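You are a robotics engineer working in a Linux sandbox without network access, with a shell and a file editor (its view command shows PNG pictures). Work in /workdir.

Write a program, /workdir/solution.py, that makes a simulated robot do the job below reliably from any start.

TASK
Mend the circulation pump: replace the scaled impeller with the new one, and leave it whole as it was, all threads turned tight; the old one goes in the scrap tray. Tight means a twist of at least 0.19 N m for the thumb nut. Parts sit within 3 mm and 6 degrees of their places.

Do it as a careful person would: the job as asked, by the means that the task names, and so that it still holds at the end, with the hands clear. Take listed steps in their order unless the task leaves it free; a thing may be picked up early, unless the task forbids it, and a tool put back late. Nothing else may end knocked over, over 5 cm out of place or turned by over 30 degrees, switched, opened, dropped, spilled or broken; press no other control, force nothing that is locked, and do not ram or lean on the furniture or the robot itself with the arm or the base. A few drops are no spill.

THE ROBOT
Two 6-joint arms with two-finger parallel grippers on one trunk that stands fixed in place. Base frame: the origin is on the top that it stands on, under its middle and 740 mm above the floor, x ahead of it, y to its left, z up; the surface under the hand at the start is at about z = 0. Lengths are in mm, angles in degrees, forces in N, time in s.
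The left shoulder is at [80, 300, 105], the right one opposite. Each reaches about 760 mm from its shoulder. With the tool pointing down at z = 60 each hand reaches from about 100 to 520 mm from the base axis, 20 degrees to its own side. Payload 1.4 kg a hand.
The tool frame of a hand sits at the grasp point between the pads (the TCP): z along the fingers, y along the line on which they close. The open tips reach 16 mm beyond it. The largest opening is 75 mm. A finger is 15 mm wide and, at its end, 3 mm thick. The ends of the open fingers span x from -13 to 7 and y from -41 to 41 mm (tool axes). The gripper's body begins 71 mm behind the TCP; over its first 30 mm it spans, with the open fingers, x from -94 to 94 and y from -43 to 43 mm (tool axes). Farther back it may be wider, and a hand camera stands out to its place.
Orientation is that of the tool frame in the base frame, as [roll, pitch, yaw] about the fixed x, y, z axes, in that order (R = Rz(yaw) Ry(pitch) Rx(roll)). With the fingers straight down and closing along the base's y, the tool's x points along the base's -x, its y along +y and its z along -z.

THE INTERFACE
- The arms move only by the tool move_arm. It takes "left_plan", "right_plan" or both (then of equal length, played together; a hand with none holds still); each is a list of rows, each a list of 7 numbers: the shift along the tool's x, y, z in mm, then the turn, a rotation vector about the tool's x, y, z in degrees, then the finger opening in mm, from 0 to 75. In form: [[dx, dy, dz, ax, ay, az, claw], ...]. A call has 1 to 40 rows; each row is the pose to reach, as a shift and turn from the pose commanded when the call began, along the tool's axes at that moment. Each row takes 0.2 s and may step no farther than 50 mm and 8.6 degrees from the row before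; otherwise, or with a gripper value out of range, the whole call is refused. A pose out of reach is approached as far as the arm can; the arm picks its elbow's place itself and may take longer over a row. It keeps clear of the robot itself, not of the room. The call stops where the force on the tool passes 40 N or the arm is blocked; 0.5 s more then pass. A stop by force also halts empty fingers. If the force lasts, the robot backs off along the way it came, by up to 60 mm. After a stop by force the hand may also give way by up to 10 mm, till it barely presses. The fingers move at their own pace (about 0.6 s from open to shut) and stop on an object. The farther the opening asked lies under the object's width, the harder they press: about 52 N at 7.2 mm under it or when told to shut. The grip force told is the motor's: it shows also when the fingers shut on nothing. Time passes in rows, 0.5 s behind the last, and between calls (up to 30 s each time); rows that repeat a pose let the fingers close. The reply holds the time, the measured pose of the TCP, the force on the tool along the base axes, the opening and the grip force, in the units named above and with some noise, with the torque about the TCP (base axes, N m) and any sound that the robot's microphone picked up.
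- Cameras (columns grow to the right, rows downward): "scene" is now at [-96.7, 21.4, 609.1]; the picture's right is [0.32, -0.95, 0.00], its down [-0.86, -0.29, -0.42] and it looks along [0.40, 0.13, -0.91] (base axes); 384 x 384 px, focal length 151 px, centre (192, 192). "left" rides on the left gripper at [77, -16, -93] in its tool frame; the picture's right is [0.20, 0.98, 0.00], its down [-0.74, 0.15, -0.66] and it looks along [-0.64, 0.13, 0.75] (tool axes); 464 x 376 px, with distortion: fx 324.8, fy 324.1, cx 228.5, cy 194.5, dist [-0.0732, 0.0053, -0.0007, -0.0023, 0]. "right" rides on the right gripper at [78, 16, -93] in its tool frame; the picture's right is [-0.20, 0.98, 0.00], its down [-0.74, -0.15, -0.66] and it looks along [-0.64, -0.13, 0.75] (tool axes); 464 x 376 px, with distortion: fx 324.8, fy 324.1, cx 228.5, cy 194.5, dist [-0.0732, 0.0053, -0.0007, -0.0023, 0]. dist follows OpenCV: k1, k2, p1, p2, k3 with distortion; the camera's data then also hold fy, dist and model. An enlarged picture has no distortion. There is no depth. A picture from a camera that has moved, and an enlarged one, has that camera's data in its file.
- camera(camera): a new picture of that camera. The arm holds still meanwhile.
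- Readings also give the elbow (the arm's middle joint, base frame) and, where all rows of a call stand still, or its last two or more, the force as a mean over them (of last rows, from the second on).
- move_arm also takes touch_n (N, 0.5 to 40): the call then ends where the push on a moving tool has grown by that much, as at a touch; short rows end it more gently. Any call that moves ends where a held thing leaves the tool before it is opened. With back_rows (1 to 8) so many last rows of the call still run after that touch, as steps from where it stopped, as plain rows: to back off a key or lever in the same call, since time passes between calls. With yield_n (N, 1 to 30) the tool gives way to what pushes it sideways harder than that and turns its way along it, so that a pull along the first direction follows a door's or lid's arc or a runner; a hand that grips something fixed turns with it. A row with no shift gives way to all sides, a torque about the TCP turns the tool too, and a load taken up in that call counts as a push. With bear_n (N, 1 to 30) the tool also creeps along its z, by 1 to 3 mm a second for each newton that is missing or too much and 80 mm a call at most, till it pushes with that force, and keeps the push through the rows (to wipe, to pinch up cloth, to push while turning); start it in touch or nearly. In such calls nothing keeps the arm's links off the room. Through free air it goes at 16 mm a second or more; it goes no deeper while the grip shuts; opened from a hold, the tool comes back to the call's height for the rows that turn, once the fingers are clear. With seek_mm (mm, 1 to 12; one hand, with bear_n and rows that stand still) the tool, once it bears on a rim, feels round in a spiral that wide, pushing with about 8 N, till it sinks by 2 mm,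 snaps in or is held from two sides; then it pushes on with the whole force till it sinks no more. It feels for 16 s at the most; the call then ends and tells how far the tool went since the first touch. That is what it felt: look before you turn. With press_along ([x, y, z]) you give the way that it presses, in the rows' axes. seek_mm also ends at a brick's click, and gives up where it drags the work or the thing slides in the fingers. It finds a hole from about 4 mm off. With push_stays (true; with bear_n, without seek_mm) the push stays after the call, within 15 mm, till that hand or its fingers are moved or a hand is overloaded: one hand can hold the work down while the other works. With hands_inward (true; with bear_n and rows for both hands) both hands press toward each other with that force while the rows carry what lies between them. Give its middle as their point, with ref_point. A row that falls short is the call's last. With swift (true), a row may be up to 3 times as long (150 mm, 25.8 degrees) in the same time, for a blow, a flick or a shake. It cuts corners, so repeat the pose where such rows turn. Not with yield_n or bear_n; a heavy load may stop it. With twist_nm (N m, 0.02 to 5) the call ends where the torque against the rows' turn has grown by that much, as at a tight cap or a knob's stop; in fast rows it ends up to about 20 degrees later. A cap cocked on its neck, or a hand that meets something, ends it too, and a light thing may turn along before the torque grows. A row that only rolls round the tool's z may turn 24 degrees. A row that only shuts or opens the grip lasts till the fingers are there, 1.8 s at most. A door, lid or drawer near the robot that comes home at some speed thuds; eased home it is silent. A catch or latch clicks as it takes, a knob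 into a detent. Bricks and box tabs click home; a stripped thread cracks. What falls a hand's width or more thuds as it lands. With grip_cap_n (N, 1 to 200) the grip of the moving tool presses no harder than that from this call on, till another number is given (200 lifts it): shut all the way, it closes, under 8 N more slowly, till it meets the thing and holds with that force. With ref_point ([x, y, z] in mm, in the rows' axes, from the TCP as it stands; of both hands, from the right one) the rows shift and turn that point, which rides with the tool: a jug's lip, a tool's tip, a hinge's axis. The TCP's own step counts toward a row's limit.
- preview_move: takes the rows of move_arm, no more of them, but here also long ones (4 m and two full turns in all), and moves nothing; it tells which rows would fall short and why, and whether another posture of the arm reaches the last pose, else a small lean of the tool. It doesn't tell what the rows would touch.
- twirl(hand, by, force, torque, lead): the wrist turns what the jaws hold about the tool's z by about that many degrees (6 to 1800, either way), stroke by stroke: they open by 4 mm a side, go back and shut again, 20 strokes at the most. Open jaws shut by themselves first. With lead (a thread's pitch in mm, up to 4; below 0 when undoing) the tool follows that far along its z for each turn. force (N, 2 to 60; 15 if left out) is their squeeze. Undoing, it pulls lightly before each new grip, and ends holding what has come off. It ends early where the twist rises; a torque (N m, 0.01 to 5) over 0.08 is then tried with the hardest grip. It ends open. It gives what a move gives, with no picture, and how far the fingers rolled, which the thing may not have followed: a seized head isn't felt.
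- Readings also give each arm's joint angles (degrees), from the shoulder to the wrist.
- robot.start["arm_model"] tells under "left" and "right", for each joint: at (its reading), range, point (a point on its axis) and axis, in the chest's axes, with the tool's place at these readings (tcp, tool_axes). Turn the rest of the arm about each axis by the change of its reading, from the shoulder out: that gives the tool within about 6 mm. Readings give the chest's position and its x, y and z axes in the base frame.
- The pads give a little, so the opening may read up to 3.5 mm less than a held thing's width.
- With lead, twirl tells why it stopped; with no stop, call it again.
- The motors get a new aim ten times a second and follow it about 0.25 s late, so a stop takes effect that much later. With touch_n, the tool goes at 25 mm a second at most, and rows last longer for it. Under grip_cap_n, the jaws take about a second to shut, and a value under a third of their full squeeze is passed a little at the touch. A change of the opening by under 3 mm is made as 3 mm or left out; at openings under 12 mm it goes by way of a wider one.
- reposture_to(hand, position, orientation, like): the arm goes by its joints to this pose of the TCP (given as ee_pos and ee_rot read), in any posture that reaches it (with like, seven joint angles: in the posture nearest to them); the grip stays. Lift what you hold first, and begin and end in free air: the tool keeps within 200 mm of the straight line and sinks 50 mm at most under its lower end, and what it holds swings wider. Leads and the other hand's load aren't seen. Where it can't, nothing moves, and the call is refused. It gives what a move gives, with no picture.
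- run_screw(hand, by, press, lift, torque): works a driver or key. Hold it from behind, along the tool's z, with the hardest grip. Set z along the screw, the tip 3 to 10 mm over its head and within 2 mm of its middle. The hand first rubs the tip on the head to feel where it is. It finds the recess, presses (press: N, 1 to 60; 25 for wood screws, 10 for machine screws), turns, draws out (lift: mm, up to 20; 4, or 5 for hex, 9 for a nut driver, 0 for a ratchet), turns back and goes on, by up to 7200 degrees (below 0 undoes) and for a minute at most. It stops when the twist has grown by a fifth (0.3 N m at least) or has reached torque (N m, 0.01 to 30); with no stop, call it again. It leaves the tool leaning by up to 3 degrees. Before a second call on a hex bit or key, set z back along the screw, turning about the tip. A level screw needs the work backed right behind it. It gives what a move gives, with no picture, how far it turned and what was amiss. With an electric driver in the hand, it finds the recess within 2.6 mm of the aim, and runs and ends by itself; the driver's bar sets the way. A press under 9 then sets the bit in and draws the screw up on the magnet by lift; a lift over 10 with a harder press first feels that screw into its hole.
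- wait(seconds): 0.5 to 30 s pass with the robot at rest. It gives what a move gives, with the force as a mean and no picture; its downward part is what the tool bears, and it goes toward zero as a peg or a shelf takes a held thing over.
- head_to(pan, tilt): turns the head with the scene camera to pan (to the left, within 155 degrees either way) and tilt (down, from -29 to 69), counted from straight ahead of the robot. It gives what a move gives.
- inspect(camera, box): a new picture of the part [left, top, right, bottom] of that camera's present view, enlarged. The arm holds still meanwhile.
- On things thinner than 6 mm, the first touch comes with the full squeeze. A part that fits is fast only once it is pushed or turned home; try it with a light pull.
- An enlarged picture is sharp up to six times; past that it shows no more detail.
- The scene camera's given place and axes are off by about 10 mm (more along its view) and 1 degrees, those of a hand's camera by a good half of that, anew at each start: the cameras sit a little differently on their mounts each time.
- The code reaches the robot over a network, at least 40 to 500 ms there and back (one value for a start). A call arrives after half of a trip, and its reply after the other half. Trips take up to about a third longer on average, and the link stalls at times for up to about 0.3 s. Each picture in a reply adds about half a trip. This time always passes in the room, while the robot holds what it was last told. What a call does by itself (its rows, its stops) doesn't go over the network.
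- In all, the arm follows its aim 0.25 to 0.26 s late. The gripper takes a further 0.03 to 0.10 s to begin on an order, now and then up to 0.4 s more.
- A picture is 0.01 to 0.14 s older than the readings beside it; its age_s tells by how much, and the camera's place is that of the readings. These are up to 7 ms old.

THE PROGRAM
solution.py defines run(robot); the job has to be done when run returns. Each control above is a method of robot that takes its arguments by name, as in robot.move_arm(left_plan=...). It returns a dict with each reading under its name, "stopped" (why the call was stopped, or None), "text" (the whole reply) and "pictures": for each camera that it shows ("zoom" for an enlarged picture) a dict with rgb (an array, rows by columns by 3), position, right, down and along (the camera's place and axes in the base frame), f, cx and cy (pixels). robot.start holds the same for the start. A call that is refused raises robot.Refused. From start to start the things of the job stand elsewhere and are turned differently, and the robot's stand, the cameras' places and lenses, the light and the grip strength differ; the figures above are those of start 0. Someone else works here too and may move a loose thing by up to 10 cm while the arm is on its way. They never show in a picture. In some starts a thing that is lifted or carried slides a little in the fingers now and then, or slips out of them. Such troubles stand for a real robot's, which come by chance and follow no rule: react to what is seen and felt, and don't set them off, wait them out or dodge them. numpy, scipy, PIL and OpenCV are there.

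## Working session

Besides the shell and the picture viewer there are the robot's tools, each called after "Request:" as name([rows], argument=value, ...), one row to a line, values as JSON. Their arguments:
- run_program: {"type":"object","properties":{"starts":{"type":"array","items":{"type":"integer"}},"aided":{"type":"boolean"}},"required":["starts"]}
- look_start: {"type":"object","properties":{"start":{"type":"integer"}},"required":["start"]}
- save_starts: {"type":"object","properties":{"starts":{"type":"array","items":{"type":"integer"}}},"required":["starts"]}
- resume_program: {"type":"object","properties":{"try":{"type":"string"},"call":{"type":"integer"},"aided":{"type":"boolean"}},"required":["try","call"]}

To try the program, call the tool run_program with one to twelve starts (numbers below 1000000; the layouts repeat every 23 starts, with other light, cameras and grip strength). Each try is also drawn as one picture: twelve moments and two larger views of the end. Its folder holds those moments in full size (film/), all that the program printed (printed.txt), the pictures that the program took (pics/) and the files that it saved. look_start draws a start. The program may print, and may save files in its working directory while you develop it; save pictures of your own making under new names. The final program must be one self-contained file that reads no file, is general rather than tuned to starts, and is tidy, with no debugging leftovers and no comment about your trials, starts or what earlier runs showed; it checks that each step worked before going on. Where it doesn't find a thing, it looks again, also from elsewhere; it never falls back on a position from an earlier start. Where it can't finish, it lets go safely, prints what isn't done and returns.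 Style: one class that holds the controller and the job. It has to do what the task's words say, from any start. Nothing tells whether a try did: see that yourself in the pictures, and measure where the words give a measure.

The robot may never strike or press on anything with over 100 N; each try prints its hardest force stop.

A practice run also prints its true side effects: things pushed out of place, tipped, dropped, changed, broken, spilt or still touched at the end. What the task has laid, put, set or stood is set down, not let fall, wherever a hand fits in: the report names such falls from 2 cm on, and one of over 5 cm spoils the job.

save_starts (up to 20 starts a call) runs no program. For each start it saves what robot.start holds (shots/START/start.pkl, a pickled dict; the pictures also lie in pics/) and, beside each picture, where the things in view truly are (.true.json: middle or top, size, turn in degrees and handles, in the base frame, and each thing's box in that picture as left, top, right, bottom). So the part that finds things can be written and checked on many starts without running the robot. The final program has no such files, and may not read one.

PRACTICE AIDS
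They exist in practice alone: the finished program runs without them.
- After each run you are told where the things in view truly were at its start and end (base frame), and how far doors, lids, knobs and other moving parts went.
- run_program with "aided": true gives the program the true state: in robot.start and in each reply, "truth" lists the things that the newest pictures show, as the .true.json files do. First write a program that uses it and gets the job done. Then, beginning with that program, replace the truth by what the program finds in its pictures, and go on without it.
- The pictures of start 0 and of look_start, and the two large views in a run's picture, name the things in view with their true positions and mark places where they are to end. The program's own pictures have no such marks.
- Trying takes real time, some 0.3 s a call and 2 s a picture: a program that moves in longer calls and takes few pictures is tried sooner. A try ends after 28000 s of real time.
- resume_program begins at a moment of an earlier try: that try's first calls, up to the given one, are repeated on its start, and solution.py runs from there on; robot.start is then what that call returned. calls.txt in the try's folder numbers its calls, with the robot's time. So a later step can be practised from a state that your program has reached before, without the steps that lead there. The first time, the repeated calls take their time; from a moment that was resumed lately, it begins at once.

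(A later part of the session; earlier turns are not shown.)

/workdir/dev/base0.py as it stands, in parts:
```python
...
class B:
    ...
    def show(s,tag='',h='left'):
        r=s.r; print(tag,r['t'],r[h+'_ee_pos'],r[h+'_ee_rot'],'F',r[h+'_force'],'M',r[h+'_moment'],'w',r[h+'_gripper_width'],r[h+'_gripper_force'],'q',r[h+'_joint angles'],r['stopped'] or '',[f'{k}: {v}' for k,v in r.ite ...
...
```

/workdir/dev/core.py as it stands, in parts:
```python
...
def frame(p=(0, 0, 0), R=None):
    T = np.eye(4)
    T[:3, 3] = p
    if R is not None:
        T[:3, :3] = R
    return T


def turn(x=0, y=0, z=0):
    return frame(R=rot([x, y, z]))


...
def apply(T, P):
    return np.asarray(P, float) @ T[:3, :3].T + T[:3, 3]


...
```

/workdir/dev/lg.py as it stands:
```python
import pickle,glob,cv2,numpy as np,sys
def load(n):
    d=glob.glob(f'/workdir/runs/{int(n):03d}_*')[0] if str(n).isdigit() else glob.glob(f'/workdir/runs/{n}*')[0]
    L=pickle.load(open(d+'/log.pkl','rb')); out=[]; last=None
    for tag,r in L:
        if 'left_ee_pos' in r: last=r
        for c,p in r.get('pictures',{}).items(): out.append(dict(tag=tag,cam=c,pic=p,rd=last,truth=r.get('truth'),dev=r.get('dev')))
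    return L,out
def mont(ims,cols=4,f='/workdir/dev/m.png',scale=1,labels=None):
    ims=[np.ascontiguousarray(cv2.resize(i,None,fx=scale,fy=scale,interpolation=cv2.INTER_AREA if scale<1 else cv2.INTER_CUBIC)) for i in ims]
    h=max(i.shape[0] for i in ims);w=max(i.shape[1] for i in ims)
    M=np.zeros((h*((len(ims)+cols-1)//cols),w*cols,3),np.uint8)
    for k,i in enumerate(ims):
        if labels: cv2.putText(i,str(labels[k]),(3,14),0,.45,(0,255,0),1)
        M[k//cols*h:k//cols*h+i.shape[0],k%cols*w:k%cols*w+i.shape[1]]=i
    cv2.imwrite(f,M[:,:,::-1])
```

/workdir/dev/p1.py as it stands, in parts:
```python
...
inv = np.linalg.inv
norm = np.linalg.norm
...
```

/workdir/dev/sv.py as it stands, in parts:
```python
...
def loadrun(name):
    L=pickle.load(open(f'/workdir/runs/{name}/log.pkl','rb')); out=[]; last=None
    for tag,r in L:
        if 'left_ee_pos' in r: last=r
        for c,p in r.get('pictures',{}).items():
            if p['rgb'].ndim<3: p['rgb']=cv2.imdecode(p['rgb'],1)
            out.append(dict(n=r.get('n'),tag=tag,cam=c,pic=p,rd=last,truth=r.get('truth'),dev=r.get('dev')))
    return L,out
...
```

Request:
run_program(starts=[6,13,21,1,14,0,20,11], aided=true)

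```text
start 6: the program ran to its end; ended at 700 s after 497 calls; force stops 0; side effects: none; picture: runs/029_start6/film.png
truly, at the start (base frame, mm): pump motor middle [426.0, 143.0, 57.0], turned -121.0 degrees; new impeller middle [479.0, 375.0, 18.0], turned -125.0 degrees; pump cover middle [422.0, 145.0, 105.0], turned -121.0 degrees; thumb nut middle [457.0, 203.0, 109.0], turned -121.0 degrees; thumb nut middle [387.0, 87.0, 109.0], turned -121.0 degrees; scrap top [237.0, 2.0, 4.0], turned -174.0 degrees; parts tray middle [587.0, 372.0, 6.0], turned -125.0 degrees; scrap tray middle [237.0, 2.0, 13.0], turned -174.0 degrees; leaflet middle [555.0, -60.0, 133.0], turned -135.0 degrees
truly, at the end (base frame, mm): pump motor middle [426.0, 143.0, 57.0], turned -121.0 degrees; new impeller middle [480.0, 374.0, 18.0], turned -125.0 degrees; pump cover middle [422.0, 145.0, 105.0], turned -121.0 degrees; thumb nut middle [344.0, 288.0, 8.0], turned -77.0 degrees; thumb nut middle [387.0, 87.0, 109.0], turned -121.0 degrees; scrap top [237.0, 2.0, 4.0], turned -174.0 degrees; scrap tray middle [237.0, 2.0, 13.0], turned -174.0 degrees; leaflet middle [558.0, -62.0, 133.0], turned -134.0 degrees

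start 13: the program ran to its end; ended at 737 s after 446 calls; force stops 0; side effects: none; picture: runs/029_start13/film.png
truly, at the start (base frame, mm): pump motor middle [410.0, 163.0, 57.0], turned -120.0 degrees; new impeller middle [477.0, 357.0, 18.0], turned -135.0 degrees; pump cover middle [405.0, 165.0, 105.0], turned -120.0 degrees; thumb nut middle [439.0, 224.0, 109.0], turned -120.0 degrees; thumb nut middle [371.0, 107.0, 109.0], turned -120.0 degrees; scrap top [197.0, -42.0, 4.0], turned -140.0 degrees; parts tray middle [583.0, 336.0, 6.0], turned -135.0 degrees; scrap tray middle [197.0, -42.0, 13.0], turned -140.0 degrees; leaflet middle [555.0, -60.0, 133.0], turned -135.0 degrees
truly, at the end (base frame, mm): pump motor middle [410.0, 163.0, 57.0], turned -120.0 degrees; new impeller middle [478.0, 358.0, 18.0], turned -135.0 degrees; pump cover middle [405.0, 166.0, 105.0], turned -120.0 degrees; thumb nut middle [353.0, 310.0, 8.0], turned -62.0 degrees; thumb nut middle [371.0, 107.0, 109.0], turned -120.0 degrees; scrap top [197.0, -42.0, 4.0], turned -140.0 degrees; scrap tray middle [197.0, -42.0, 13.0], turned -140.0 degrees; leaflet middle [562.0, -65.0, 133.0], turned -133.0 degrees

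start 21: the program ran to its end; ended at 654 s after 417 calls; force stops 0; side effects: none; picture: runs/029_start21/film.png
truly, at the start (base frame, mm): pump motor middle [390.0, 160.0, 57.0], turned -126.0 degrees; new impeller middle [476.0, 376.0, 18.0], turned -116.0 degrees; pump cover middle [386.0, 163.0, 105.0], turned -126.0 degrees; thumb nut middle [427.0, 218.0, 109.0], turned -126.0 degrees; thumb nut middle [346.0, 109.0, 109.0], turned -126.0 degrees; scrap top [244.0, -18.0, 4.0], turned -165.0 degrees; parts tray middle [583.0, 390.0, 6.0], turned -116.0 degrees; scrap tray middle [244.0, -18.0, 13.0], turned -165.0 degrees; leaflet middle [590.0, -25.0, 133.0], turned -135.0 degrees
truly, at the end (base frame, mm): pump motor middle [390.0, 160.0, 57.0], turned -126.0 degrees; new impeller middle [476.0, 376.0, 18.0], turned -116.0 degrees; pump cover middle [386.0, 163.0, 105.0], turned -126.0 degrees; thumb nut middle [347.0, 311.0, 8.0], turned -154.0 degrees; thumb nut middle [346.0, 109.0, 109.0], turned -126.0 degrees; scrap top [244.0, -18.0, 4.0], turned -165.0 degrees; scrap tray middle [244.0, -18.0, 13.0], turned -165.0 degrees; leaflet middle [593.0, -26.0, 133.0], turned -134.0 degrees

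start 1: the program ran to its end; ended at 669 s after 390 calls; force stops 1, the hardest at 107 N; side effects: cp impeller on the floor; picture: runs/029_start1/film.png
truly, at the start (base frame, mm): pump motor middle [378.0, 119.0, 57.0], turned -115.0 degrees; new impeller middle [500.0, 359.0, 18.0], turned -133.0 degrees; pump cover middle [373.0, 121.0, 105.0], turned -115.0 degrees; thumb nut middle [402.0, 183.0, 109.0], turned -115.0 degrees; thumb nut middle [345.0, 60.0, 109.0], turned -115.0 degrees; scrap top [215.0, -67.0, 4.0], turned -155.0 degrees; parts tray middle [607.0, 342.0, 6.0], turned -133.0 degrees; leaflet middle [499.0, -105.0, 133.0], turned -133.0 degrees; scrap tray middle [215.0, -67.0, 13.0], turned -155.0 degrees
truly, at the end (base frame, mm): pump motor middle [314.0, 69.0, 57.0], turned -105.0 degrees; pump cover middle [309.0, 70.0, 105.0], turned -105.0 degrees; thumb nut middle [326.0, 136.0, 109.0], turned -105.0 degrees; thumb nut middle [220.0, 80.0, 8.0], turned -49.0 degrees; scrap top [201.0, -79.0, 4.0], turned -148.0 degrees; leaflet middle [508.0, -113.0, 133.0], turned -134.0 degrees; scrap tray middle [201.0, -79.0, 13.0], turned -148.0 degrees; parts tray middle [429.0, 235.0, 10.0], turned -148.0 degrees

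start 14: the program ran to its end; ended at 388 s after 178 calls; force stops 0; side effects: cp nut0 is still touched; picture: runs/029_start14/film.png
truly, at the start (base frame, mm): pump motor middle [370.0, 331.0, 57.0], turned -177.0 degrees; guide ring middle [370.0, 336.0, 88.0], turned -177.0 degrees; pump cover middle [370.0, 336.0, 105.0], turned -177.0 degrees; thumb nut middle [438.0, 339.0, 109.0], turned -177.0 degrees; scrap top [316.0, 38.0, 4.0], turned -132.0 degrees; scrap tray middle [316.0, 38.0, 13.0], turned -132.0 degrees; parts tray middle [709.0, 417.0, 6.0], turned -144.0 degrees; leaflet middle [575.0, -21.0, 133.0], turned -139.0 degrees
truly, at the end (base frame, mm): pump motor middle [370.0, 331.0, 57.0], turned -177.0 degrees; new impeller middle [607.0, 455.0, 18.0], turned -144.0 degrees; pump cover middle [370.0, 336.0, 105.0], turned -177.0 degrees; thumb nut middle [185.0, 511.0, 155.0], turned -94.0 degrees; scrap top [316.0, 38.0, 4.0], turned -132.0 degrees; scrap tray middle [316.0, 38.0, 13.0], turned -132.0 degrees; leaflet middle [575.0, -22.0, 133.0], turned -139.0 degrees
Stopped: there is no room to put the thumb nut down. Not done: walls.
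Stopped: there is no room to put the thumb nut down. Not done: putting down what is held.

start 0: the program ran to its end; ended at 1410 s after 520 calls; force stops 0; side effects: none; picture: runs/029_start0/film.png
truly, at the start (base frame, mm): pump motor middle [293.0, 203.0, 57.0], turned -136.0 degrees; new impeller middle [437.0, 347.0, 18.0], turned -122.0 degrees; pump cover middle [290.0, 207.0, 105.0], turned -136.0 degrees; thumb nut middle [338.0, 254.0, 109.0], turned -136.0 degrees; thumb nut middle [241.0, 159.0, 109.0], turned -136.0 degrees; scrap top [222.0, -49.0, 4.0], turned -98.0 degrees; parts tray middle [545.0, 351.0, 6.0], turned -122.0 degrees; leaflet middle [520.0, -95.0, 133.0], turned -135.0 degrees; scrap tray middle [222.0, -49.0, 13.0], turned -98.0 degrees
truly, at the end (base frame, mm): pump motor middle [293.0, 203.0, 57.0], turned -136.0 degrees; new impeller middle [436.0, 341.0, 18.0], turned -121.0 degrees; pump cover middle [290.0, 207.0, 105.0], turned -136.0 degrees; thumb nut middle [29.0, 133.0, 8.0], turned 21.0 degrees; thumb nut middle [241.0, 159.0, 109.0], turned -135.0 degrees; scrap top [222.0, -49.0, 4.0], turned -98.0 degrees; leaflet middle [520.0, -95.0, 133.0], turned -135.0 degrees; scrap tray middle [222.0, -49.0, 13.0], turned -98.0 degrees; parts tray middle [546.0, 347.0, 6.0], turned -122.0 degrees
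Stopped: the thumb nut didn't get to the bench. Not done: walls.

start 20: the program ran to its end; ended at 859 s after 591 calls; force stops 0; side effects: none; picture: runs/029_start20/film.png
truly, at the start (base frame, mm): pump motor middle [411.0, 114.0, 57.0], turned -179.0 degrees; new impeller middle [456.0, 347.0, 18.0], turned -137.0 degrees; pump cover middle [410.0, 119.0, 105.0], turned -179.0 degrees; thumb nut middle [342.0, 118.0, 109.0], turned -179.0 degrees; scrap top [232.0, -25.0, 4.0], turned -126.0 degrees; parts tray middle [561.0, 322.0, 6.0], turned -137.0 degrees; scrap tray middle [232.0, -25.0, 13.0], turned -126.0 degrees; leaflet middle [560.0, -59.0, 133.0], turned -134.0 degrees
truly, at the end (base frame, mm): pump motor middle [411.0, 113.0, 57.0], turned -180.0 degrees; new impeller middle [658.0, 279.0, 19.0], turned -163.0 degrees; pump cover middle [411.0, 118.0, 105.0], turned -180.0 degrees; thumb nut middle [651.0, 246.0, 18.0], turned 168.0 degrees; thumb nut middle [343.0, 118.0, 109.0], turned -180.0 degrees; scrap top [231.0, -27.0, 4.0], turned -125.0 degrees; scrap tray middle [231.0, -27.0, 13.0], turned -125.0 degrees; leaflet middle [563.0, -62.0, 133.0], turned -134.0 degrees; parts tray middle [504.0, 280.0, 10.0], turned -128.0 degrees
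Stopped: the thumb nut is out of the hand's reach. Not done: walls.

start 11: the program ran to its end; ended at 647 s after 442 calls; force stops 0; side effects: none; picture: runs/029_start11/film.png
truly, at the start (base frame, mm): pump motor middle [413.0, 129.0, 57.0], turned -95.0 degrees; new impeller middle [489.0, 400.0, 18.0], turned -133.0 degrees; pump cover middle [408.0, 129.0, 105.0], turned -95.0 degrees; thumb nut middle [415.0, 197.0, 109.0], turned -95.0 degrees; thumb nut middle [402.0, 61.0, 109.0], turned -95.0 degrees; scrap top [208.0, -37.0, 4.0], turned -155.0 degrees; parts tray middle [595.0, 383.0, 6.0], turned -133.0 degrees; scrap tray middle [208.0, -37.0, 13.0], turned -155.0 degrees; leaflet middle [555.0, -60.0, 133.0], turned -135.0 degrees
truly, at the end (base frame, mm): pump motor middle [413.0, 128.0, 57.0], turned -96.0 degrees; new impeller middle [489.0, 400.0, 18.0], turned -133.0 degrees; pump cover middle [408.0, 129.0, 105.0], turned -96.0 degrees; thumb nut middle [415.0, 196.0, 109.0], turned -96.0 degrees; thumb nut middle [363.0, 310.0, 8.0], turned 166.0 degrees; scrap top [208.0, -37.0, 4.0], turned -155.0 degrees; scrap tray middle [208.0, -37.0, 13.0], turned -155.0 degrees; leaflet middle [558.0, -62.0, 133.0], turned -134.0 degrees
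```

```bash
cd /workdir; cp dev/solution_run027.py solution.py; for s in 6 13 21 1 14 0 20 11; do echo "== $s"; grep -E "LAID|LANDED|RECOVERED|NO TARGET|NOT LYING|HOLD|   !|Traceback" runs/029_start$s/dbg.txt | cut -c1-135 | awk '{k=$0; if (k==p) {c++} else {if (c) print "      (x" c+1 ")"; print; c=0}; p=k}' | head -32; done
```

```text
== 6
   HOLD skew 0.00 spin -0 tilt 36 fits True
LAID leaf upright 173 | true [376.0, -92.0, 8.0] tilt 0 yaw 130.0 err [ 0.2 -0.2 -0. ]
LANDED leaf | true [376.0, -92.0, 8.0] tilt 0 yaw 130.0 err [-0.8  1.6  3.8] r 502 slope 1
   HOLD skew 0.00 spin 0 tilt 31 fits True
RECOVERED leaf 27 calls | true [360.0, 288.0, 8.0] tilt 0 yaw 179.0 err [ 0.1  0.3 -0.7] slope 0
   HOLD skew 0.00 spin 0 tilt 42 fits False
      (x3)
NOT LYING
   HOLD skew 0.00 spin 0 tilt 18 fits True
LAID tray upright 323 | true [397.0, 393.0, 8.0] tilt 0 yaw 150.0 err [ 1.1 -0.3 -0. ]
LANDED tray | true [397.0, 393.0, 8.0] tilt 0 yaw 150.0 err [-1.1  1.9  0.9] r 349 slope 1
   HOLD skew 0.00 spin -45 tilt 1 fits True
RECOVERED tray 30 calls | true [358.0, 288.0, 8.0] tilt 0 yaw 176.0 err [ 0.6  1.  -1.6] slope 0
   HOLD skew 0.00 spin 0 tilt 36 fits False
LAID leaf toss 382 | true [456.0, -22.0, 50.0] tilt 1 yaw 135.0 err [ -1.8  -0.9 -42. ]
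LANDED leaf | true [456.0, -22.0, 50.0] tilt 1 yaw 135.0 err [-34.4  21.8 -39.6] r 470 slope 179
   HOLD skew 0.00 spin 0 tilt 34 fits True
   HOLD skew 0.01 spin -105 tilt 16 fits True
   HOLD skew 0.01 spin 0 tilt 42 fits True
   HOLD skew 0.00 spin -119 tilt 31 fits True
RECOVERED leaf 106 calls | true [344.0, 288.0, 8.0] tilt 0 yaw -77.0 err [-1.5  3.5 -0.4] slope 0
== 13
   HOLD skew 0.00 spin -15 tilt 36 fits True
LAID leaf upright 149 | true [414.0, -62.0, 8.0] tilt 0 yaw 155.0 err [-4.4 -0.9  0. ]
LANDED leaf | true [414.0, -62.0, 8.0] tilt 0 yaw 155.0 err [ 2.9 -4.8  2.7] r 512 slope 1
   HOLD skew 0.00 spin -0 tilt 35 fits False
RECOVERED leaf 37 calls | true [348.0, 310.0, 8.0] tilt 0 yaw -158.0 err [-1.3 -0.1  1.3] slope 0
   HOLD skew 0.00 spin -0 tilt 42 fits True
   HOLD skew 0.00 spin -31 tilt 42 fits True
      (x2)
NOT LYING
   HOLD skew 0.00 spin -0 tilt 17 fits True
LAID tray upright 308 | true [457.0, 450.0, 8.0] tilt 0 yaw 152.0 err [ 3.4 -3.6 -0. ]
LANDED tray | true [457.0, 450.0, 8.0] tilt 0 yaw 152.0 err [ 5.4  0.6 -1.2] r 430 slope 1
   HOLD skew 0.00 spin 30 tilt 7 fits True
   HOLD skew 0.00 spin -0 tilt 12 fits True
RECOVERED tray 36 calls | true [348.0, 311.0, 8.0] tilt 0 yaw 132.0 err [-0.5 -0.2 -0. ] slope 0
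   HOLD skew 0.00 spin 0 tilt 36 fits True
LAID leaf toss 371 | true [461.0, -26.0, 48.0] tilt 1 yaw 90.0 err [ -2.9  -2.8 -40. ]
LANDED leaf | true [461.0, -26.0, 48.0] tilt 1 yaw 90.0 err [-24.5  23.  -39.2] r 483 slope 180
   HOLD skew 0.00 spin 0 tilt 42 fits True
   HOLD skew 0.00 spin -121 tilt 31 fits True
RECOVERED leaf 65 calls | true [353.0, 310.0, 8.0] tilt 0 yaw -62.0 err [ 1.6  1.7 -0.6] slope 0
== 21
   HOLD skew 0.00 spin -31 tilt 36 fits True
LAID leaf upright 150 | true [383.0, -85.0, 8.0] tilt 0 yaw 146.0 err [ 2.3 -2.3  0. ]
LANDED leaf | true [383.0, -85.0, 8.0] tilt 0 yaw 146.0 err [ 3.6 -1.9  2.9] r 506 slope 1
   HOLD skew 0.00 spin 0 tilt 30 fits True
RECOVERED leaf 31 calls | true [345.0, 308.0, 8.0] tilt 0 yaw -163.0 err [0.7 0.4 0.2] slope 0
   HOLD skew 0.00 spin 0 tilt 42 fits True
   HOLD skew 0.00 spin -0 tilt 42 fits True
      (x2)
NOT LYING
   HOLD skew 0.00 spin -0 tilt 18 fits True
LAID tray upright 308 | true [406.0, 411.0, 8.0] tilt 0 yaw 169.0 err [-0.2 -0.2  0. ]
LANDED tray | true [406.0, 411.0, 8.0] tilt 0 yaw 169.0 err [-1.6  2.   1.8] r 363 slope 1
   HOLD skew 0.00 spin -45 tilt 1 fits True
RECOVERED tray 31 calls | true [345.0, 310.0, 8.0] tilt 0 yaw -164.0 err [ 0.5  0.3 -1.2] slope 0
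   HOLD skew 0.00 spin -0 tilt 36 fits False
LAID leaf toss 369 | true [385.0, -87.0, 10.0] tilt 23 yaw 152.0 err [ 5.5 -4.6 -2. ]
LANDED leaf | true [385.0, -87.0, 10.0] tilt 23 yaw 152.0 err [ 5.3 -5.7  1.4] r 518 slope 39
   HOLD skew 0.00 spin 18 tilt 39 fits False
   HOLD skew 0.00 spin -1 tilt 35 fits True
RECOVERED leaf 40 calls | true [347.0, 311.0, 8.0] tilt 0 yaw -154.0 err [ 1.4 -0.2 -0.2] slope 0
== 1
   HOLD skew 0.00 spin 0 tilt 36 fits False
LAID leaf upright 166 | true [312.0, -155.0, 8.0] tilt 0 yaw 146.0 err [ 0.8 -0.6  0. ]
LANDED leaf | true [312.0, -155.0, 8.0] tilt 0 yaw 146.0 err [ 1.8 -1.1  2.3] r 522 slope 0
   HOLD skew 0.00 spin 15 tilt 36 fits False
RECOVERED leaf 31 calls | true [219.0, 81.0, 8.0] tilt 0 yaw 140.0 err [-0.   0.5  1.1] slope 0
   HOLD skew 0.00 spin -0 tilt 42 fits True
      (x3)
NOT LYING
   HOLD skew 0.00 spin -0 tilt 18 fits True
LAID tray upright 320 | true [441.0, 309.0, 8.0] tilt 0 yaw -119.0 err [0.8 1.5 0. ]
LANDED tray | true [441.0, 309.0, 8.0] tilt 0 yaw -119.0 err [-0.6  1.9 -0. ] r 380 slope 1
   HOLD skew 0.00 spin -45 tilt 1 fits True
   ! 341 593.0 stopped in row 20 (left hand): the force on the tool passed its limit at 107 N (the readings are from after the stop); t
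   ! 343 595.0 None ['heard thud, thud']
RECOVERED tray 27 calls | true [170.0, 175.0, 8.0] tilt 0 yaw -89.0 err [1.2 0.3 1. ] slope 0
   HOLD skew 0.00 spin -47 tilt 36 fits True
NO TARGET leaf
== 14
   HOLD skew 0.00 spin -0 tilt 36 fits True
LAID leaf upright 151 | true [474.0, 35.0, 8.0] tilt 0 yaw 156.0 err [ 1.9 -4.   0. ]
LANDED leaf | true [474.0, 35.0, 8.0] tilt 0 yaw 156.0 err [ 1.9 -2.8  0.4] r 494 slope 0
   HOLD skew 0.00 spin -15 tilt 30 fits True
== 0
   HOLD skew 0.00 spin -31 tilt 36 fits True
   ! 145 248.1 stopped in row 5 (left hand): the held thing left the tool; the commanded pose is now the measured one []
   HOLD skew 0.00 spin -1 tilt 9 fits True
   HOLD skew 0.82 spin 90 tilt 0 fits True
   HOLD skew 0.06 spin 15 tilt 18 fits True
   HOLD skew 0.00 spin 107 tilt 31 fits False
   HOLD skew 0.00 spin 104 tilt 31 fits True
   HOLD skew 0.82 spin -75 tilt 0 fits True
   HOLD skew 0.01 spin 0 tilt 18 fits True
   HOLD skew 0.00 spin 102 tilt 31 fits True
   HOLD skew 0.00 spin 101 tilt 31 fits False
   HOLD skew 0.00 spin 102 tilt 9 fits False
   HOLD skew 0.82 spin -74 tilt 24 fits True
   HOLD skew 0.00 spin -29 tilt 0 fits True
   HOLD skew 0.83 spin -91 tilt 24 fits True
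   HOLD skew 0.00 spin 57 tilt 25 fits True
   HOLD skew 0.00 spin -38 tilt 19 fits True
   HOLD skew 0.00 spin 37 tilt 42 fits True
   HOLD skew 0.68 spin 30 tilt 6 fits True
   HOLD skew 0.00 spin 36 tilt 42 fits True
   HOLD skew 0.07 spin 30 tilt 18 fits True
   HOLD skew 0.04 spin 30 tilt 18 fits True
== 20
   HOLD skew 0.00 spin -31 tilt 36 fits True
LAID leaf upright 187 | true [440.0, -29.0, 8.0] tilt 0 yaw 21.0 err [-1.6 -3.7  0. ]
LANDED leaf | true [440.0, -29.0, 8.0] tilt 0 yaw 21.0 err [ 2.6 -0.5  0.9] r 505 slope 1
   HOLD skew 0.00 spin 0 tilt 29 fits True
RECOVERED leaf 30 calls | true [359.0, 268.0, 8.0] tilt 0 yaw 59.0 err [ 1.2  0.7 -0.7] slope 0
   HOLD skew 0.00 spin 0 tilt 42 fits False
   HOLD skew 0.00 spin 0 tilt 42 fits True
      (x2)
NOT LYING
   HOLD skew 0.00 spin 0 tilt 18 fits True
LAID tray upright 344 | true [410.0, 411.0, 8.0] tilt 0 yaw 22.0 err [ 1.4 -0.6  0. ]
LANDED tray | true [410.0, 411.0, 8.0] tilt 0 yaw 22.0 err [-1.5  2.1  0.1] r 367 slope 1
   HOLD skew 0.00 spin 15 tilt 1 fits True
   ! 368 532.3 None ['heard thud']
   HOLD skew 1.00 spin -60 tilt 0 fits True
      (x2)
   HOLD skew 1.00 spin 0 tilt 36 fits True
   HOLD skew 0.90 spin -30 tilt 42 fits True
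   HOLD skew 0.83 spin 30 tilt 42 fits True
   HOLD skew 1.00 spin 30 tilt 42 fits True
   HOLD skew 0.01 spin -30 tilt 42 fits True
   HOLD skew 1.00 spin 0 tilt 36 fits True
   HOLD skew 0.03 spin -30 tilt 42 fits True
   HOLD skew 0.00 spin -30 tilt 42 fits True
   HOLD skew 0.13 spin 0 tilt 42 fits False
== 11
   HOLD skew 0.00 spin -0 tilt 36 fits True
LAID leaf upright 167 | true [354.0, -116.0, 8.0] tilt 0 yaw 139.0 err [-0.5 -1.1  0. ]
LANDED leaf | true [354.0, -116.0, 8.0] tilt 0 yaw 139.0 err [ 2.3 -2.1  4.5] r 512 slope 0
   HOLD skew 0.00 spin -0 tilt 30 fits True
   HOLD skew 0.00 spin 30 tilt 30 fits False
RECOVERED leaf 39 calls | true [362.0, 309.0, 8.0] tilt 0 yaw 165.0 err [-1.   1.4  0.2] slope 0
   HOLD skew 0.00 spin 0 tilt 42 fits True
   HOLD skew 0.00 spin -0 tilt 42 fits True
   HOLD skew 0.00 spin -0 tilt 43 fits True
NOT LYING
   HOLD skew 0.00 spin 0 tilt 18 fits True
LAID tray upright 336 | true [418.0, 442.0, 8.0] tilt 0 yaw 153.0 err [-0.5 -0.9  0. ]
LANDED tray | true [418.0, 442.0, 8.0] tilt 0 yaw 153.0 err [-0.4  1.7  1.5] r 385 slope 1
   HOLD skew 0.00 spin -45 tilt 1 fits True
RECOVERED tray 34 calls | true [362.0, 310.0, 8.0] tilt 0 yaw 178.0 err [-1.2  1.6 -1.3] slope 0
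   HOLD skew 0.00 spin 0 tilt 36 fits False
LAID leaf toss 401 | true [429.0, -43.0, 10.0] tilt 20 yaw 118.0 err [ 2.7 -3.8 -2. ]
LANDED leaf | true [429.0, -43.0, 10.0] tilt 20 yaw 118.0 err [ 6.2 -3.2  2.3] r 515 slope 39
   HOLD skew 0.00 spin -4 tilt 39 fits False
   HOLD skew 0.00 spin -1 tilt 27 fits True
RECOVERED leaf 33 calls | true [363.0, 310.0, 8.0] tilt 0 yaw 166.0 err [-0.8  1.4 -0.4] slope 0
```

```bash
cd /workdir; cat > dev/show.sh <<'E'
# show.sh RUN_startK a b : dbg lines between calls a and b
awk -v a=$2 -v b=$3 '{ if (match($0,/call [0-9]+/)) n=substr($0,RSTART+5,RLENGTH-5)+0; else if (match($0,/(fit|ident|!) [0-9]+/)) {split(substr($0,RSTART,RLENGTH),x," "); n=x[2]+0}; if (n>=a && n<=b) print }' /workdir/runs/$1/dbg.txt | grep -v "scan \|glance" | cut -c1-${4:-175}
E
bash dev/show.sh 029_start1 325 346; bash dev/show.sh 029_start20 349 371; cd dev; cat > pics.py <<'E'
# pics.py RUN_startK out.png n1 n2 ... : hand pictures at or after those calls
from sv import *
L,o=loadrun(sys.argv[1]); ims=[]
for n in map(int,sys.argv[3:]):
    p=next(p for p in o if p['n']>=n and p['cam'] in('left','zoom')); im=cv2.resize(p['pic']['rgb'][...,::-1],(464,376)).copy(); cv2.putText(im,str(p['n']),(5,20),0,.7,(0,255,255),2); ims.append(im)
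while len(ims)%4: ims.append(ims[0]*0)
cv2.imwrite(sys.argv[2],np.vstack([np.hstack(ims[k:k+4]) for k in range(0,len(ims),4)]))
E
python pics.py 029_start1 /tmp/a.png 327 332 337 342; python pics.py 029_start20 /tmp/b.png 351 356 361 365; python -c "
import cv2,numpy as np; cv2.imwrite('/tmp/a.png',np.vstack([cv2.imread('/tmp/a.png'),cv2.imread('/tmp/b.png')]))"
```

```text
    ident 325 thumb nut True 0:0.53 15:0.46 123:0.36 179:0.34 -> slope 0 | true [441.0, 309.0, 8.0] tilt 0 yaw -119.0 err [-0.6  1.9 -0. ]
< search   r324 az2 z159.4 s0 t8 w74.6 F[-1.6, -0.6, -0.7] | true [441.0, 309.0, 8.0] tilt 0 yaw -119.0 err [-0.6  1.9 -0. ]
LANDED tray | true [441.0, 309.0, 8.0] tilt 0 yaw -119.0 err [-0.6  1.9 -0. ] r 380 slope 1
== checkpoint r2 325 555.7
> take thumb nut/astray bench call 325 t 555.7
   HOLD skew 0.00 spin -45 tilt 1 fits True
       fit 329 nut 0.82 [ 0.8 -0.2  0.3  0.1  0.1  0. ]
   < sight thumb nut/astray True r380 az2 z38.0 s-45 t1 w39.5 F[0.4, -0.7, 0.7] | true [441.0, 309.0, 8.0] tilt 0 yaw -119.0 err [-0.1  1.3  0.3]
       fit 335 nut 0.74 [-0.4 -0.1 -0.1  0.2 -0.  -0. ]
   < sight thumb nut/astray True r380 az2 z9.8 s-45 t0 w39.5 F[-1.8, -1.0, 0.4] | true [441.0, 309.0, 8.0] tilt 0 yaw -119.0 err [-0.4  1.3  0.2]
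       fit 339 nut 0.72 [-0.4 -1.5 -0.2 -0.1 -0.3  0. ]
   < watch  True r375 az2 z25.6 s-45 t2 w27.6 F[-1.5, -0.4, -3.2] | true [433.0, 308.0, 24.0] tilt 2 yaw -118.0 err [0.4 1.3 0.2]
< take   r375 az2 z25.6 s-45 t2 w27.6 F[-1.5, -0.4, -3.2] | true [433.0, 308.0, 24.0] tilt 2 yaw -118.0 err [0.4 1.3 0.2]
> set_down thumb nut/hand bench call 339 t 587.1
   ! 341 593.0 stopped in row 20 (left hand): the force on the tool passed its limit at 107 N (the readings are from after the stop); the commanded pose is now the m ['heard t
      > lose  call 342 t 593.0
   ! 343 595.0 None ['heard thud, thud']
         < let_go bench  r258 az-50 z103.8 s-4 t5 w40.6 F[0.9, -1.9, -0.1] | true [326.0, 136.0, 109.0] tilt 0 yaw -105.0 err [-95.7 -30.4 -37.6]
         > search thumb nut/bench call 346 t 599.2
    ident 349 thumb nut True 0:0.45 13:0.44 120:0.36 179:0.30 -> slope 0 | true [410.0, 411.0, 8.0] tilt 0 yaw 22.0 err [-1.5  2.1  0.1]
< search   r313 az18 z161.3 s-0 t7 w74.6 F[-1.5, -0.5, -2.2] | true [410.0, 411.0, 8.0] tilt 0 yaw 22.0 err [-1.5  2.1  0.1]
LANDED tray | true [410.0, 411.0, 8.0] tilt 0 yaw 22.0 err [-1.5  2.1  0.1] r 367 slope 1
== checkpoint r2 349 498.6
> take thumb nut/astray bench call 349 t 498.6
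   HOLD skew 0.00 spin 15 tilt 1 fits True
       fit 353 nut 0.81 [-1.5  0.8 -0.7  0.1  0.1 -0. ]
   < sight thumb nut/astray True r366 az18 z36.9 s15 t1 w39.8 F[-1.7, -1.5, 0.1] | true [410.0, 411.0, 8.0] tilt 0 yaw 22.0 err [ 0.1  1.4 -0.5]
       fit 359 nut 0.78 [-0.5  1.1 -0.1  0.2 -0.   0. ]
   < sight thumb nut/astray True r368 az18 z8.9 s15 t0 w39.8 F[-1.6, -1.5, -0.2] | true [410.0, 411.0, 8.0] tilt 0 yaw 22.0 err [ 0.7  0.3 -0.7]
       fit 366 nut 0.90 [ 0.5 -1.2 -0.1  0.2 -0.4 -0. ]
   < watch  True r366 az18 z26.5 s16 t1 w27.5 F[-0.9, 0.2, -2.9] | true [406.0, 413.0, 25.0] tilt 2 yaw 21.0 err [ 0.9 -1.2  0.1]
< take   r366 az18 z26.5 s16 t1 w27.5 F[-0.9, 0.2, -2.9] | true [406.0, 413.0, 25.0] tilt 2 yaw 21.0 err [ 0.9 -1.2  0.1]
> set_down thumb nut/hand bench call 366 t 528.2
   ! 368 532.3 None ['heard thud']
      > lose  call 369 t 532.3
         < let_go bench  r301 az-7 z68.2 s1 t1 w39.8 F[-0.1, 0.2, -0.4] | true [343.0, 118.0, 109.0] tilt 0 yaw -180.0 err [ 15.3 148.9 -70.1]
```

View /tmp/a.png

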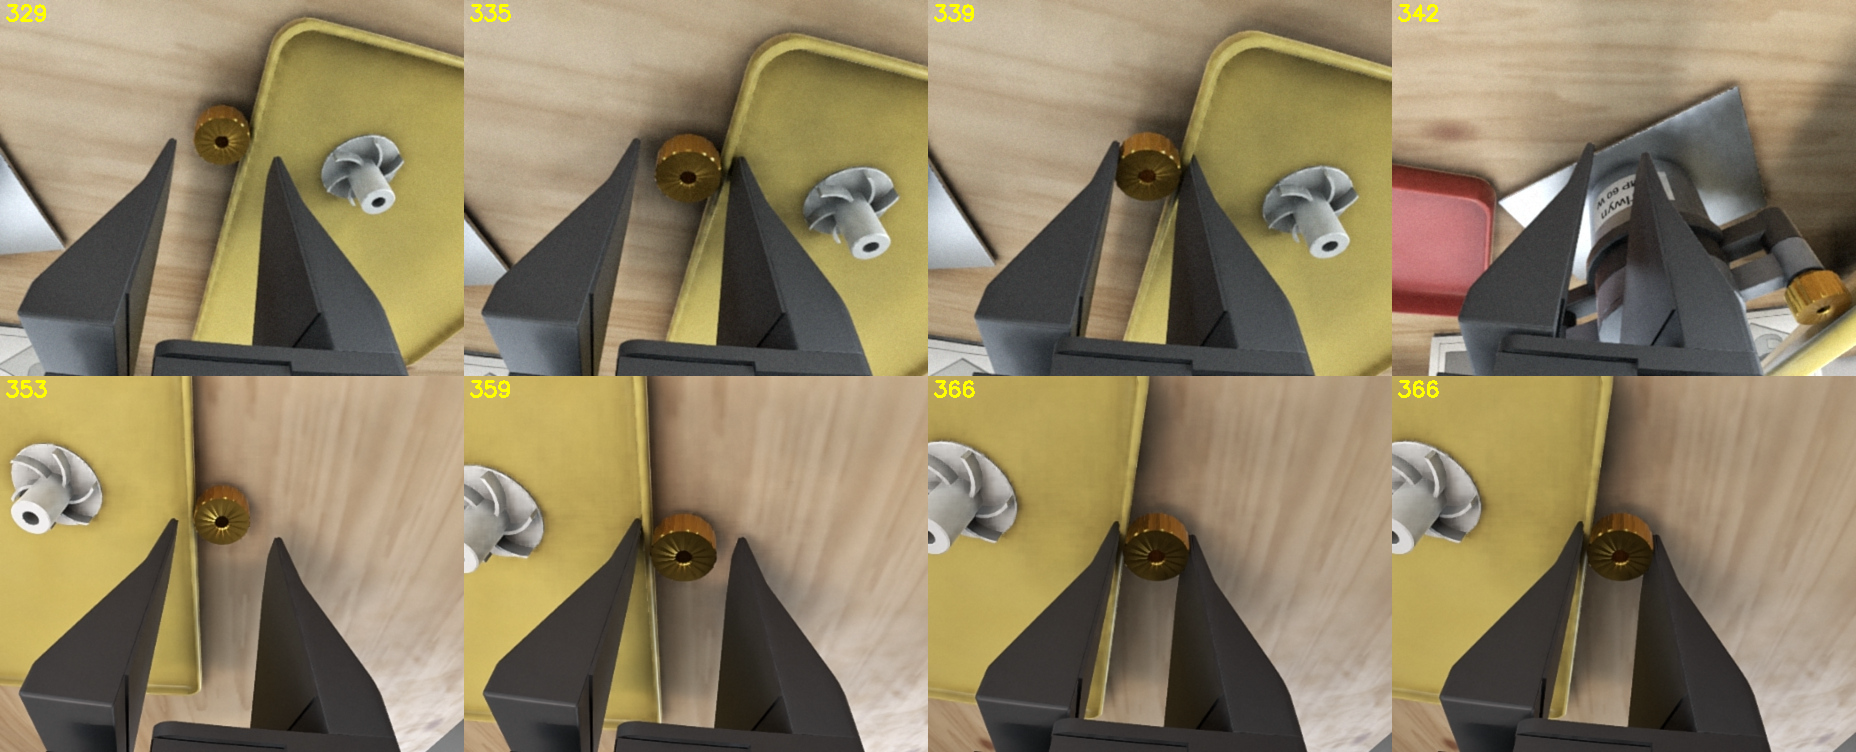

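```bash
cd /workdir; cd dev; cat > t27.py <<'E'
from sv import *
import re
rows=[]
for d in sorted(glob.glob('../runs/02[2489]_start*')):
    try: m=pickle.load(open(d+'/marks.pkl','rb')); s=pickle.loads(m['s1'])
    except Exception as e: continue
    T=s['truth']; out=[]
    off=s['pump'][:2,3]-np.array(T['pump cover']['centre'][:2])
    for n,k,hx,hy in (('parts tray','parts_tray',125,155),('scrap tray','scrap_tray',70,70),('leaflet','leaflet',200,94)):
        if n not in T or s[k] is None: out.append(np.nan); continue
        P=frame([*T[n]['centre'][:2],0])@turn(z=T[n]['yaw']); E=frame([*-off,0])@s[k]
        C=apply(P,[(x,y,0) for x in(-hx,hx) for y in(-hy,hy)]); D=apply(E,[(x,y,0) for x in(-hx,hx) for y in(-hy,hy)])
        if k=='leaflet': out.append(apply(inv(P),apply(E,(0,-94,0)))[1]+94); continue
        c=min(C,key=lambda c:norm(c-s['pump'][:3,3])); e=min(D,key=lambda q:norm(q-c)); out.append(np.abs(apply(inv(P),e)-apply(inv(P),c))[:2].max())
    rows.append(out)
R=np.array(rows); print(len(R))
for k,n in enumerate(('parts','scrap','leaf')): print(n,np.nanpercentile(R[:,k],[0,10,50,75,90,100]).round(1))
W={}; Z={}
for f in glob.glob('../runs/02[12489]*/dbg.txt'):
    name=None
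    for l in open(f):
        m=re.match(r'\s*> take (.*?)/(\w+)',l)
        if m: name,pl=m[1],m[2]; z0=None
        m=re.match(r'\s*< sight .* z([\d.]+) ',l)
        if m: z0=float(m[1])
        m=re.match(r'\s*< watch  \w+ r\d+ az\S+ z([\d.]+) .* w([\d.]+)',l)
        if m and name:
            W.setdefault(name,[]).append(float(m[2]))
            if pl!='pump' and z0 and float(m[2])<70 and abs(float(m[2])-39.8)>1: Z.setdefault(name,[]).append(float(m[1])-z0)
            name=None
for n in W: w=np.array(W[n]); print(n,len(w),'w',sorted(set(w.round(1)))[:60],'\n   lift',np.sort(Z.get(n,[0]))[:8].round(1))
E
python t27.py 2>&1 | sed 's/np.float64//g; s/[()]//g' | cut -c1-420; cd ..; bash dev/show.sh 029_start14 158 178 | tail -12; tail -3 runs/029_start14/dbg.txt | cut -c1-150
```

```text
23
parts [ 0.5  1.7  5.4  8.2  9.3 11.4]
scrap [ 1.8  2.3  4.8  5.5  6.5 13.5]
leaf [-5.4 -2.8 -0.9  0.4  2.5  4.2]
thumb nut 261 w [15.6, 15.8, 15.9, 16.0, 24.3, 24.4, 24.5, 24.6, 24.7, 24.8, 24.9, 25.0, 25.1, 25.2, 27.5, 27.6, 74.4, 74.9, 75.2] 
   lift [13.3 15.6 15.7 15.8 15.8 17.4 17.6 18.1]
cover 51 w [30.4, 30.6, 30.7, 30.8, 30.9, 31.0, 31.1, 31.2, 75.0] 
   lift [20.4 23.  23.9 24.2 24.3 24.9 25.8 26.7]
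guide ring 48 w [56.3, 56.4, 56.5, 56.6, 56.7, 56.8, 56.9, 57.0, 57.1] 
   lift [24.8 25.2 25.2 26.2 26.3 26.6 27.1 27.4]
old impeller 24 w [14.6, 14.7, 14.8, 14.9, 15.0, 15.1, 35.7] 
   lift [31.2]
new impeller 24 w [14.5, 14.6, 14.7, 14.8, 14.9, 15.0] 
   lift [21.7 23.1 23.3 23.5 23.8 24.7 26.2 26.3]
       fit 159 nut 0.75 [ 0.5 -0.5  2.3 -0.1  0.3 -0. ]
   < sight thumb nut/astray True r493 az-33 z39.4 s-15 t30 w39.8 F[-1.4, 1.0, -0.4] | true [474.0, 35.0, 8.0] tilt 0 yaw 156.0 err [ 2.  -2.   2.7]
       fit 166 nut 0.71 [ 1.9 -0.8  0.1  0.1  0.3 -0. ]
   < sight thumb nut/astray True r495 az-33 z11.4 s-15 t30 w39.8 F[-2.0, 0.4, -0.3] | true [474.0, 35.0, 8.0] tilt 0 yaw 156.0 err [ 1.5 -0.1  2.8]
       fit 173 nut 0.82 [-1.   0.1 -0.1 -0.  -0.2  0. ]
   < watch  True r489 az-33 z35.6 s-15 t29 w24.8 F[-0.8, -0.3, -1.6] | true [471.0, 36.0, 32.0] tilt 1 yaw 156.0 err [ 2.3 -1.3  3.1]
< take   r489 az-33 z35.6 s-15 t29 w24.8 F[-0.8, -0.3, -1.6] | true [471.0, 36.0, 32.0] tilt 1 yaw 156.0 err [ 2.3 -1.3  3.1]
> set_down thumb nut/hand bench call 173 t 345.5
> set_down thumb nut/hand bench call 173 t 345.5
< take   r489 az-33 z35.6 s-15 t29 w24.8 F[-0.8, -0.3, -1.6] | true [471.0, 36.0, 32.0] tilt 1 yaw 156.0 err [ 2.3 -1.3  3.1]
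> set_down thumb nut/hand bench call 173 t 345.5
> set_down thumb nut/hand bench call 173 t 345.5
```

```bash
cd /workdir; bash dev/show.sh 029_start0 145 290 150 | grep -v " fit \|> search\|< search\|< take" | head -50; cd dev; python pics.py 029_start0 /tmp/a.png $(grep -o "ident [0-9]*" ../runs/029_start0/dbg.txt | awk '{print $2}' | uniq | sed -n '2,9p')
```

```text
   ! 145 248.1 stopped in row 5 (left hand): the held thing left the tool; the commanded pose is now the measured one []
   > lose  call 146 t 248.1
      < let_go bench  r241 az-69 z177.6 s-30 t36 w40.3 F[0.5, 0.2, -0.7] | true [241.0, 159.0, 109.0] tilt 0 yaw -135.0 err [-95.5 -85.7  39.9]
          ident 158 thumb nut True 0:0.11 55:0.31 124:0.21 179:0.11 -> slope 55 | true [241.0, 159.0, 109.0] tilt 0 yaw -135.0 err [151.8 179.6 -85.3]
   < lose   r258 az6 z161.2 s-0 t1 w75.0 F[-1.1, -0.6, -1.3] | true [241.0, 159.0, 109.0] tilt 0 yaw -135.0 err [151.8 179.6 -85.3]
< watch  False r258 az6 z161.2 s-0 t1 w75.0 F[-1.1, -0.6, -1.3] | true [241.0, 159.0, 109.0] tilt 0 yaw -135.0 err [151.8 179.6 -85.3]
== checkpoint r0 158 259.3
> take thumb nut/astray bench call 158 t 259.3
   HOLD skew 0.00 spin -1 tilt 9 fits True
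       ident 163 thumb nut False 0:0.19 44:0.25 95:0.52 179:0.18 -> slope 0 | true [241.0, 159.0, 109.0] tilt 0 yaw -135.0 err [141.3 179.  -97. ]
       ident 164 thumb nut False 0:0.23 14:0.22 95:0.53 179:0.26 -> slope 0 | true [241.0, 159.0, 109.0] tilt 0 yaw -135.0 err [125.3 169.  -97. ]
       ident 165 thumb nut False 0:0.13 20:0.15 88:0.56 179:0.14 -> slope 0 | true [241.0, 159.0, 109.0] tilt 0 yaw -135.0 err [249.3 211.  -97. ]
   < sight thumb nut/astray False r336 az7 z60.5 s-1 t9 w40.0 F[0.1, 0.8, 0.8] | true [241.0, 159.0, 109.0] tilt 0 yaw -135.0 err [151.8 179.6 -85.3]
       ident 172 thumb nut False 0:0.15 42:0.17 87:0.47 179:0.15 -> slope 0 | true [241.0, 159.0, 109.0] tilt 0 yaw -135.0 err [255.3 213.  -97. ]
       ident 173 thumb nut False 0:0.13 43:0.16 92:0.57 179:0.17 -> slope 0 | true [241.0, 159.0, 109.0] tilt 0 yaw -135.0 err [263.3 215.  -97. ]
       ident 176 thumb nut False 0:0.12 42:0.16 91:0.55 179:0.16 -> slope 0 | true [241.0, 159.0, 109.0] tilt 0 yaw -135.0 err [257.3 213.  -97. ]
       ident 177 thumb nut False 0:0.14 21:0.15 91:0.55 179:0.14 -> slope 0 | true [241.0, 159.0, 109.0] tilt 0 yaw -135.0 err [249.3 209.  -97. ]
       ident 178 thumb nut False 0:0.15 43:0.17 92:0.55 179:0.15 -> slope 0 | true [241.0, 159.0, 109.0] tilt 0 yaw -135.0 err [265.3 215.  -97. ]
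       ident 181 thumb nut True 0:0.10 55:0.31 90:0.21 179:0.11 -> slope 55 | true [241.0, 159.0, 109.0] tilt 0 yaw -135.0 err [154.  181.  -85.4]
> take thumb nut/astray bench call 181 t 339.8
   HOLD skew 0.82 spin 90 tilt 0 fits True
       ident 186 thumb nut False 0:0.17 20:0.22 96:0.54 179:0.22 -> slope 0 | true [241.0, 159.0, 109.0] tilt 0 yaw -135.0 err [147.4 176.6 -97. ]
       ident 187 thumb nut False 0:0.27 49:0.30 96:0.51 179:0.34 -> slope 0 | true [241.0, 159.0, 109.0] tilt 0 yaw -135.0 err [127.4 170.6 -97. ]
   < sight thumb nut/astray False r336 az7 z59.2 s90 t0 w40.0 F[-2.4, -0.8, 0.0] | true [241.0, 159.0, 109.0] tilt 0 yaw -135.0 err [154.  181.  -85.4
       ident 196 thumb nut False 0:0.14 43:0.16 92:0.56 179:0.15 -> slope 0 | true [241.0, 159.0, 109.0] tilt 0 yaw -135.0 err [255.4 214.6 -97. ]
       ident 197 thumb nut False 0:0.12 43:0.18 92:0.48 179:0.16 -> slope 0 | true [241.0, 159.0, 109.0] tilt 0 yaw -135.0 err [263.4 216.6 -97. ]
       ident 198 thumb nut False 0:0.13 42:0.16 89:0.44 179:0.13 -> slope 0 | true [241.0, 159.0, 109.0] tilt 0 yaw -135.0 err [247.4 210.6 -97. ]
       ident 201 thumb nut False 0:0.11 55:0.30 107:0.44 179:0.11 -> slope 0 | true [241.0, 159.0, 109.0] tilt 0 yaw -135.0 err [143.4 178.6 -97. ]
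       ident 202 thumb nut False 0:0.18 22:0.27 116:0.23 179:0.19 -> slope 0 | true [241.0, 159.0, 109.0] tilt 0 yaw -135.0 err [123.4 170.6 -97. ]
       ident 205 thumb nut False 0:0.15 43:0.17 86:0.48 179:0.14 -> slope 0 | true [241.0, 159.0, 109.0] tilt 0 yaw -135.0 err [255.4 212.6 -97. ]
       ident 206 thumb nut False 0:0.11 42:0.17 90:0.55 179:0.16 -> slope 0 | true [241.0, 159.0, 109.0] tilt 0 yaw -135.0 err [263.4 216.6 -97. ]
       ident 207 thumb nut False 0:0.14 41:0.16 84:0.55 179:0.15 -> slope 0 | true [241.0, 159.0, 109.0] tilt 0 yaw -135.0 err [247.4 210.6 -97. ]
       ident 212 thumb nut False 0:0.13 42:0.16 90:0.56 179:0.15 -> slope 0 | true [241.0, 159.0, 109.0] tilt 0 yaw -135.0 err [253.4 212.6 -97. ]
       ident 213 thumb nut False 0:0.15 42:0.17 90:0.52 179:0.15 -> slope 0 | true [241.0, 159.0, 109.0] tilt 0 yaw -135.0 err [261.4 214.6 -97. ]
       ident 214 thumb nut False 0:0.15 42:0.18 88:0.47 179:0.14 -> slope 0 | true [241.0, 159.0, 109.0] tilt 0 yaw -135.0 err [245.4 208.6 -97. ]
       ident 221 thumb nut False 0:0.14 20:0.21 93:0.30 179:0.12 -> slope 0 | true [241.0, 159.0, 109.0] tilt 0 yaw -135.0 err [283.9  90.6 -97. ]
       ident 222 thumb nut False 0:0.16 21:0.21 93:0.29 179:0.12 -> slope 0 | true [241.0, 159.0, 109.0] tilt 0 yaw -135.0 err [275.9  92.6 -97. ]
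       ident 226 thumb nut False 0:0.14 21:0.20 94:0.29 179:0.13 -> slope 0 | true [241.0, 159.0, 109.0] tilt 0 yaw -135.0 err [283.9  92.6 -97. ]
       ident 227 thumb nut False 0:0.15 21:0.20 82:0.38 179:0.12 -> slope 0 | true [241.0, 159.0, 109.0] tilt 0 yaw -135.0 err [275.9  90.6 -97. ]
       ident 228 thumb nut False 0:0.13 21:0.16 93:0.29 179:0.13 -> slope 0 | true [241.0, 159.0, 109.0] tilt 0 yaw -135.0 err [291.9  90.6 -97. ]
       ident 231 thumb nut False 0:0.10 55:0.30 94:0.27 179:0.10 -> slope 0 | true [241.0, 159.0, 109.0] tilt 0 yaw -135.0 err [143.9 178.6 -97. ]
       ident 238 thumb nut False 0:0.14 21:0.17 90:0.23 179:0.11 -> slope 0 | true [241.0, 159.0, 109.0] tilt 0 yaw -135.0 err [282.7  92.1 -97. ]
       ident 239 thumb nut False 0:0.10 20:0.15 91:0.23 179:0.11 -> slope 0 | true [241.0, 159.0, 109.0] tilt 0 yaw -135.0 err [290.7  90.1 -97. ]
       ident 242 thumb nut False 0:0.13 18:0.16 93:0.32 179:0.12 -> slope 0 | true [241.0, 159.0, 109.0] tilt 0 yaw -135.0 err [282.7  88.1 -97. ]
       ident 243 thumb nut False 0:0.10 21:0.16 108:0.33 179:0.12 -> slope 0 | true [241.0, 159.0, 109.0] tilt 0 yaw -135.0 err [290.7  90.1 -97. ]
       ident 244 thumb nut False 0:0.12 21:0.13 92:0.24 179:0.07 -> slope 0 | true [241.0, 159.0, 109.0] tilt 0 yaw -135.0 err [340.7  54.1 -97. ]
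       ident 249 thumb nut True 0:0.10 53:0.30 91:0.21 179:0.11 -> slope 53 | true [241.0, 159.0, 109.0] tilt 0 yaw -135.0 err [152.5 178.3 -85.5]
> take thumb nut/astray bench call 249 t 572.4
   HOLD skew 0.06 spin 15 tilt 18 fits True
       ident 254 thumb nut False 0:0.18 42:0.30 89:0.57 179:0.28 -> slope 0 | true [241.0, 159.0, 109.0] tilt 0 yaw -135.0 err [238.3 208.5 -97. ]
```

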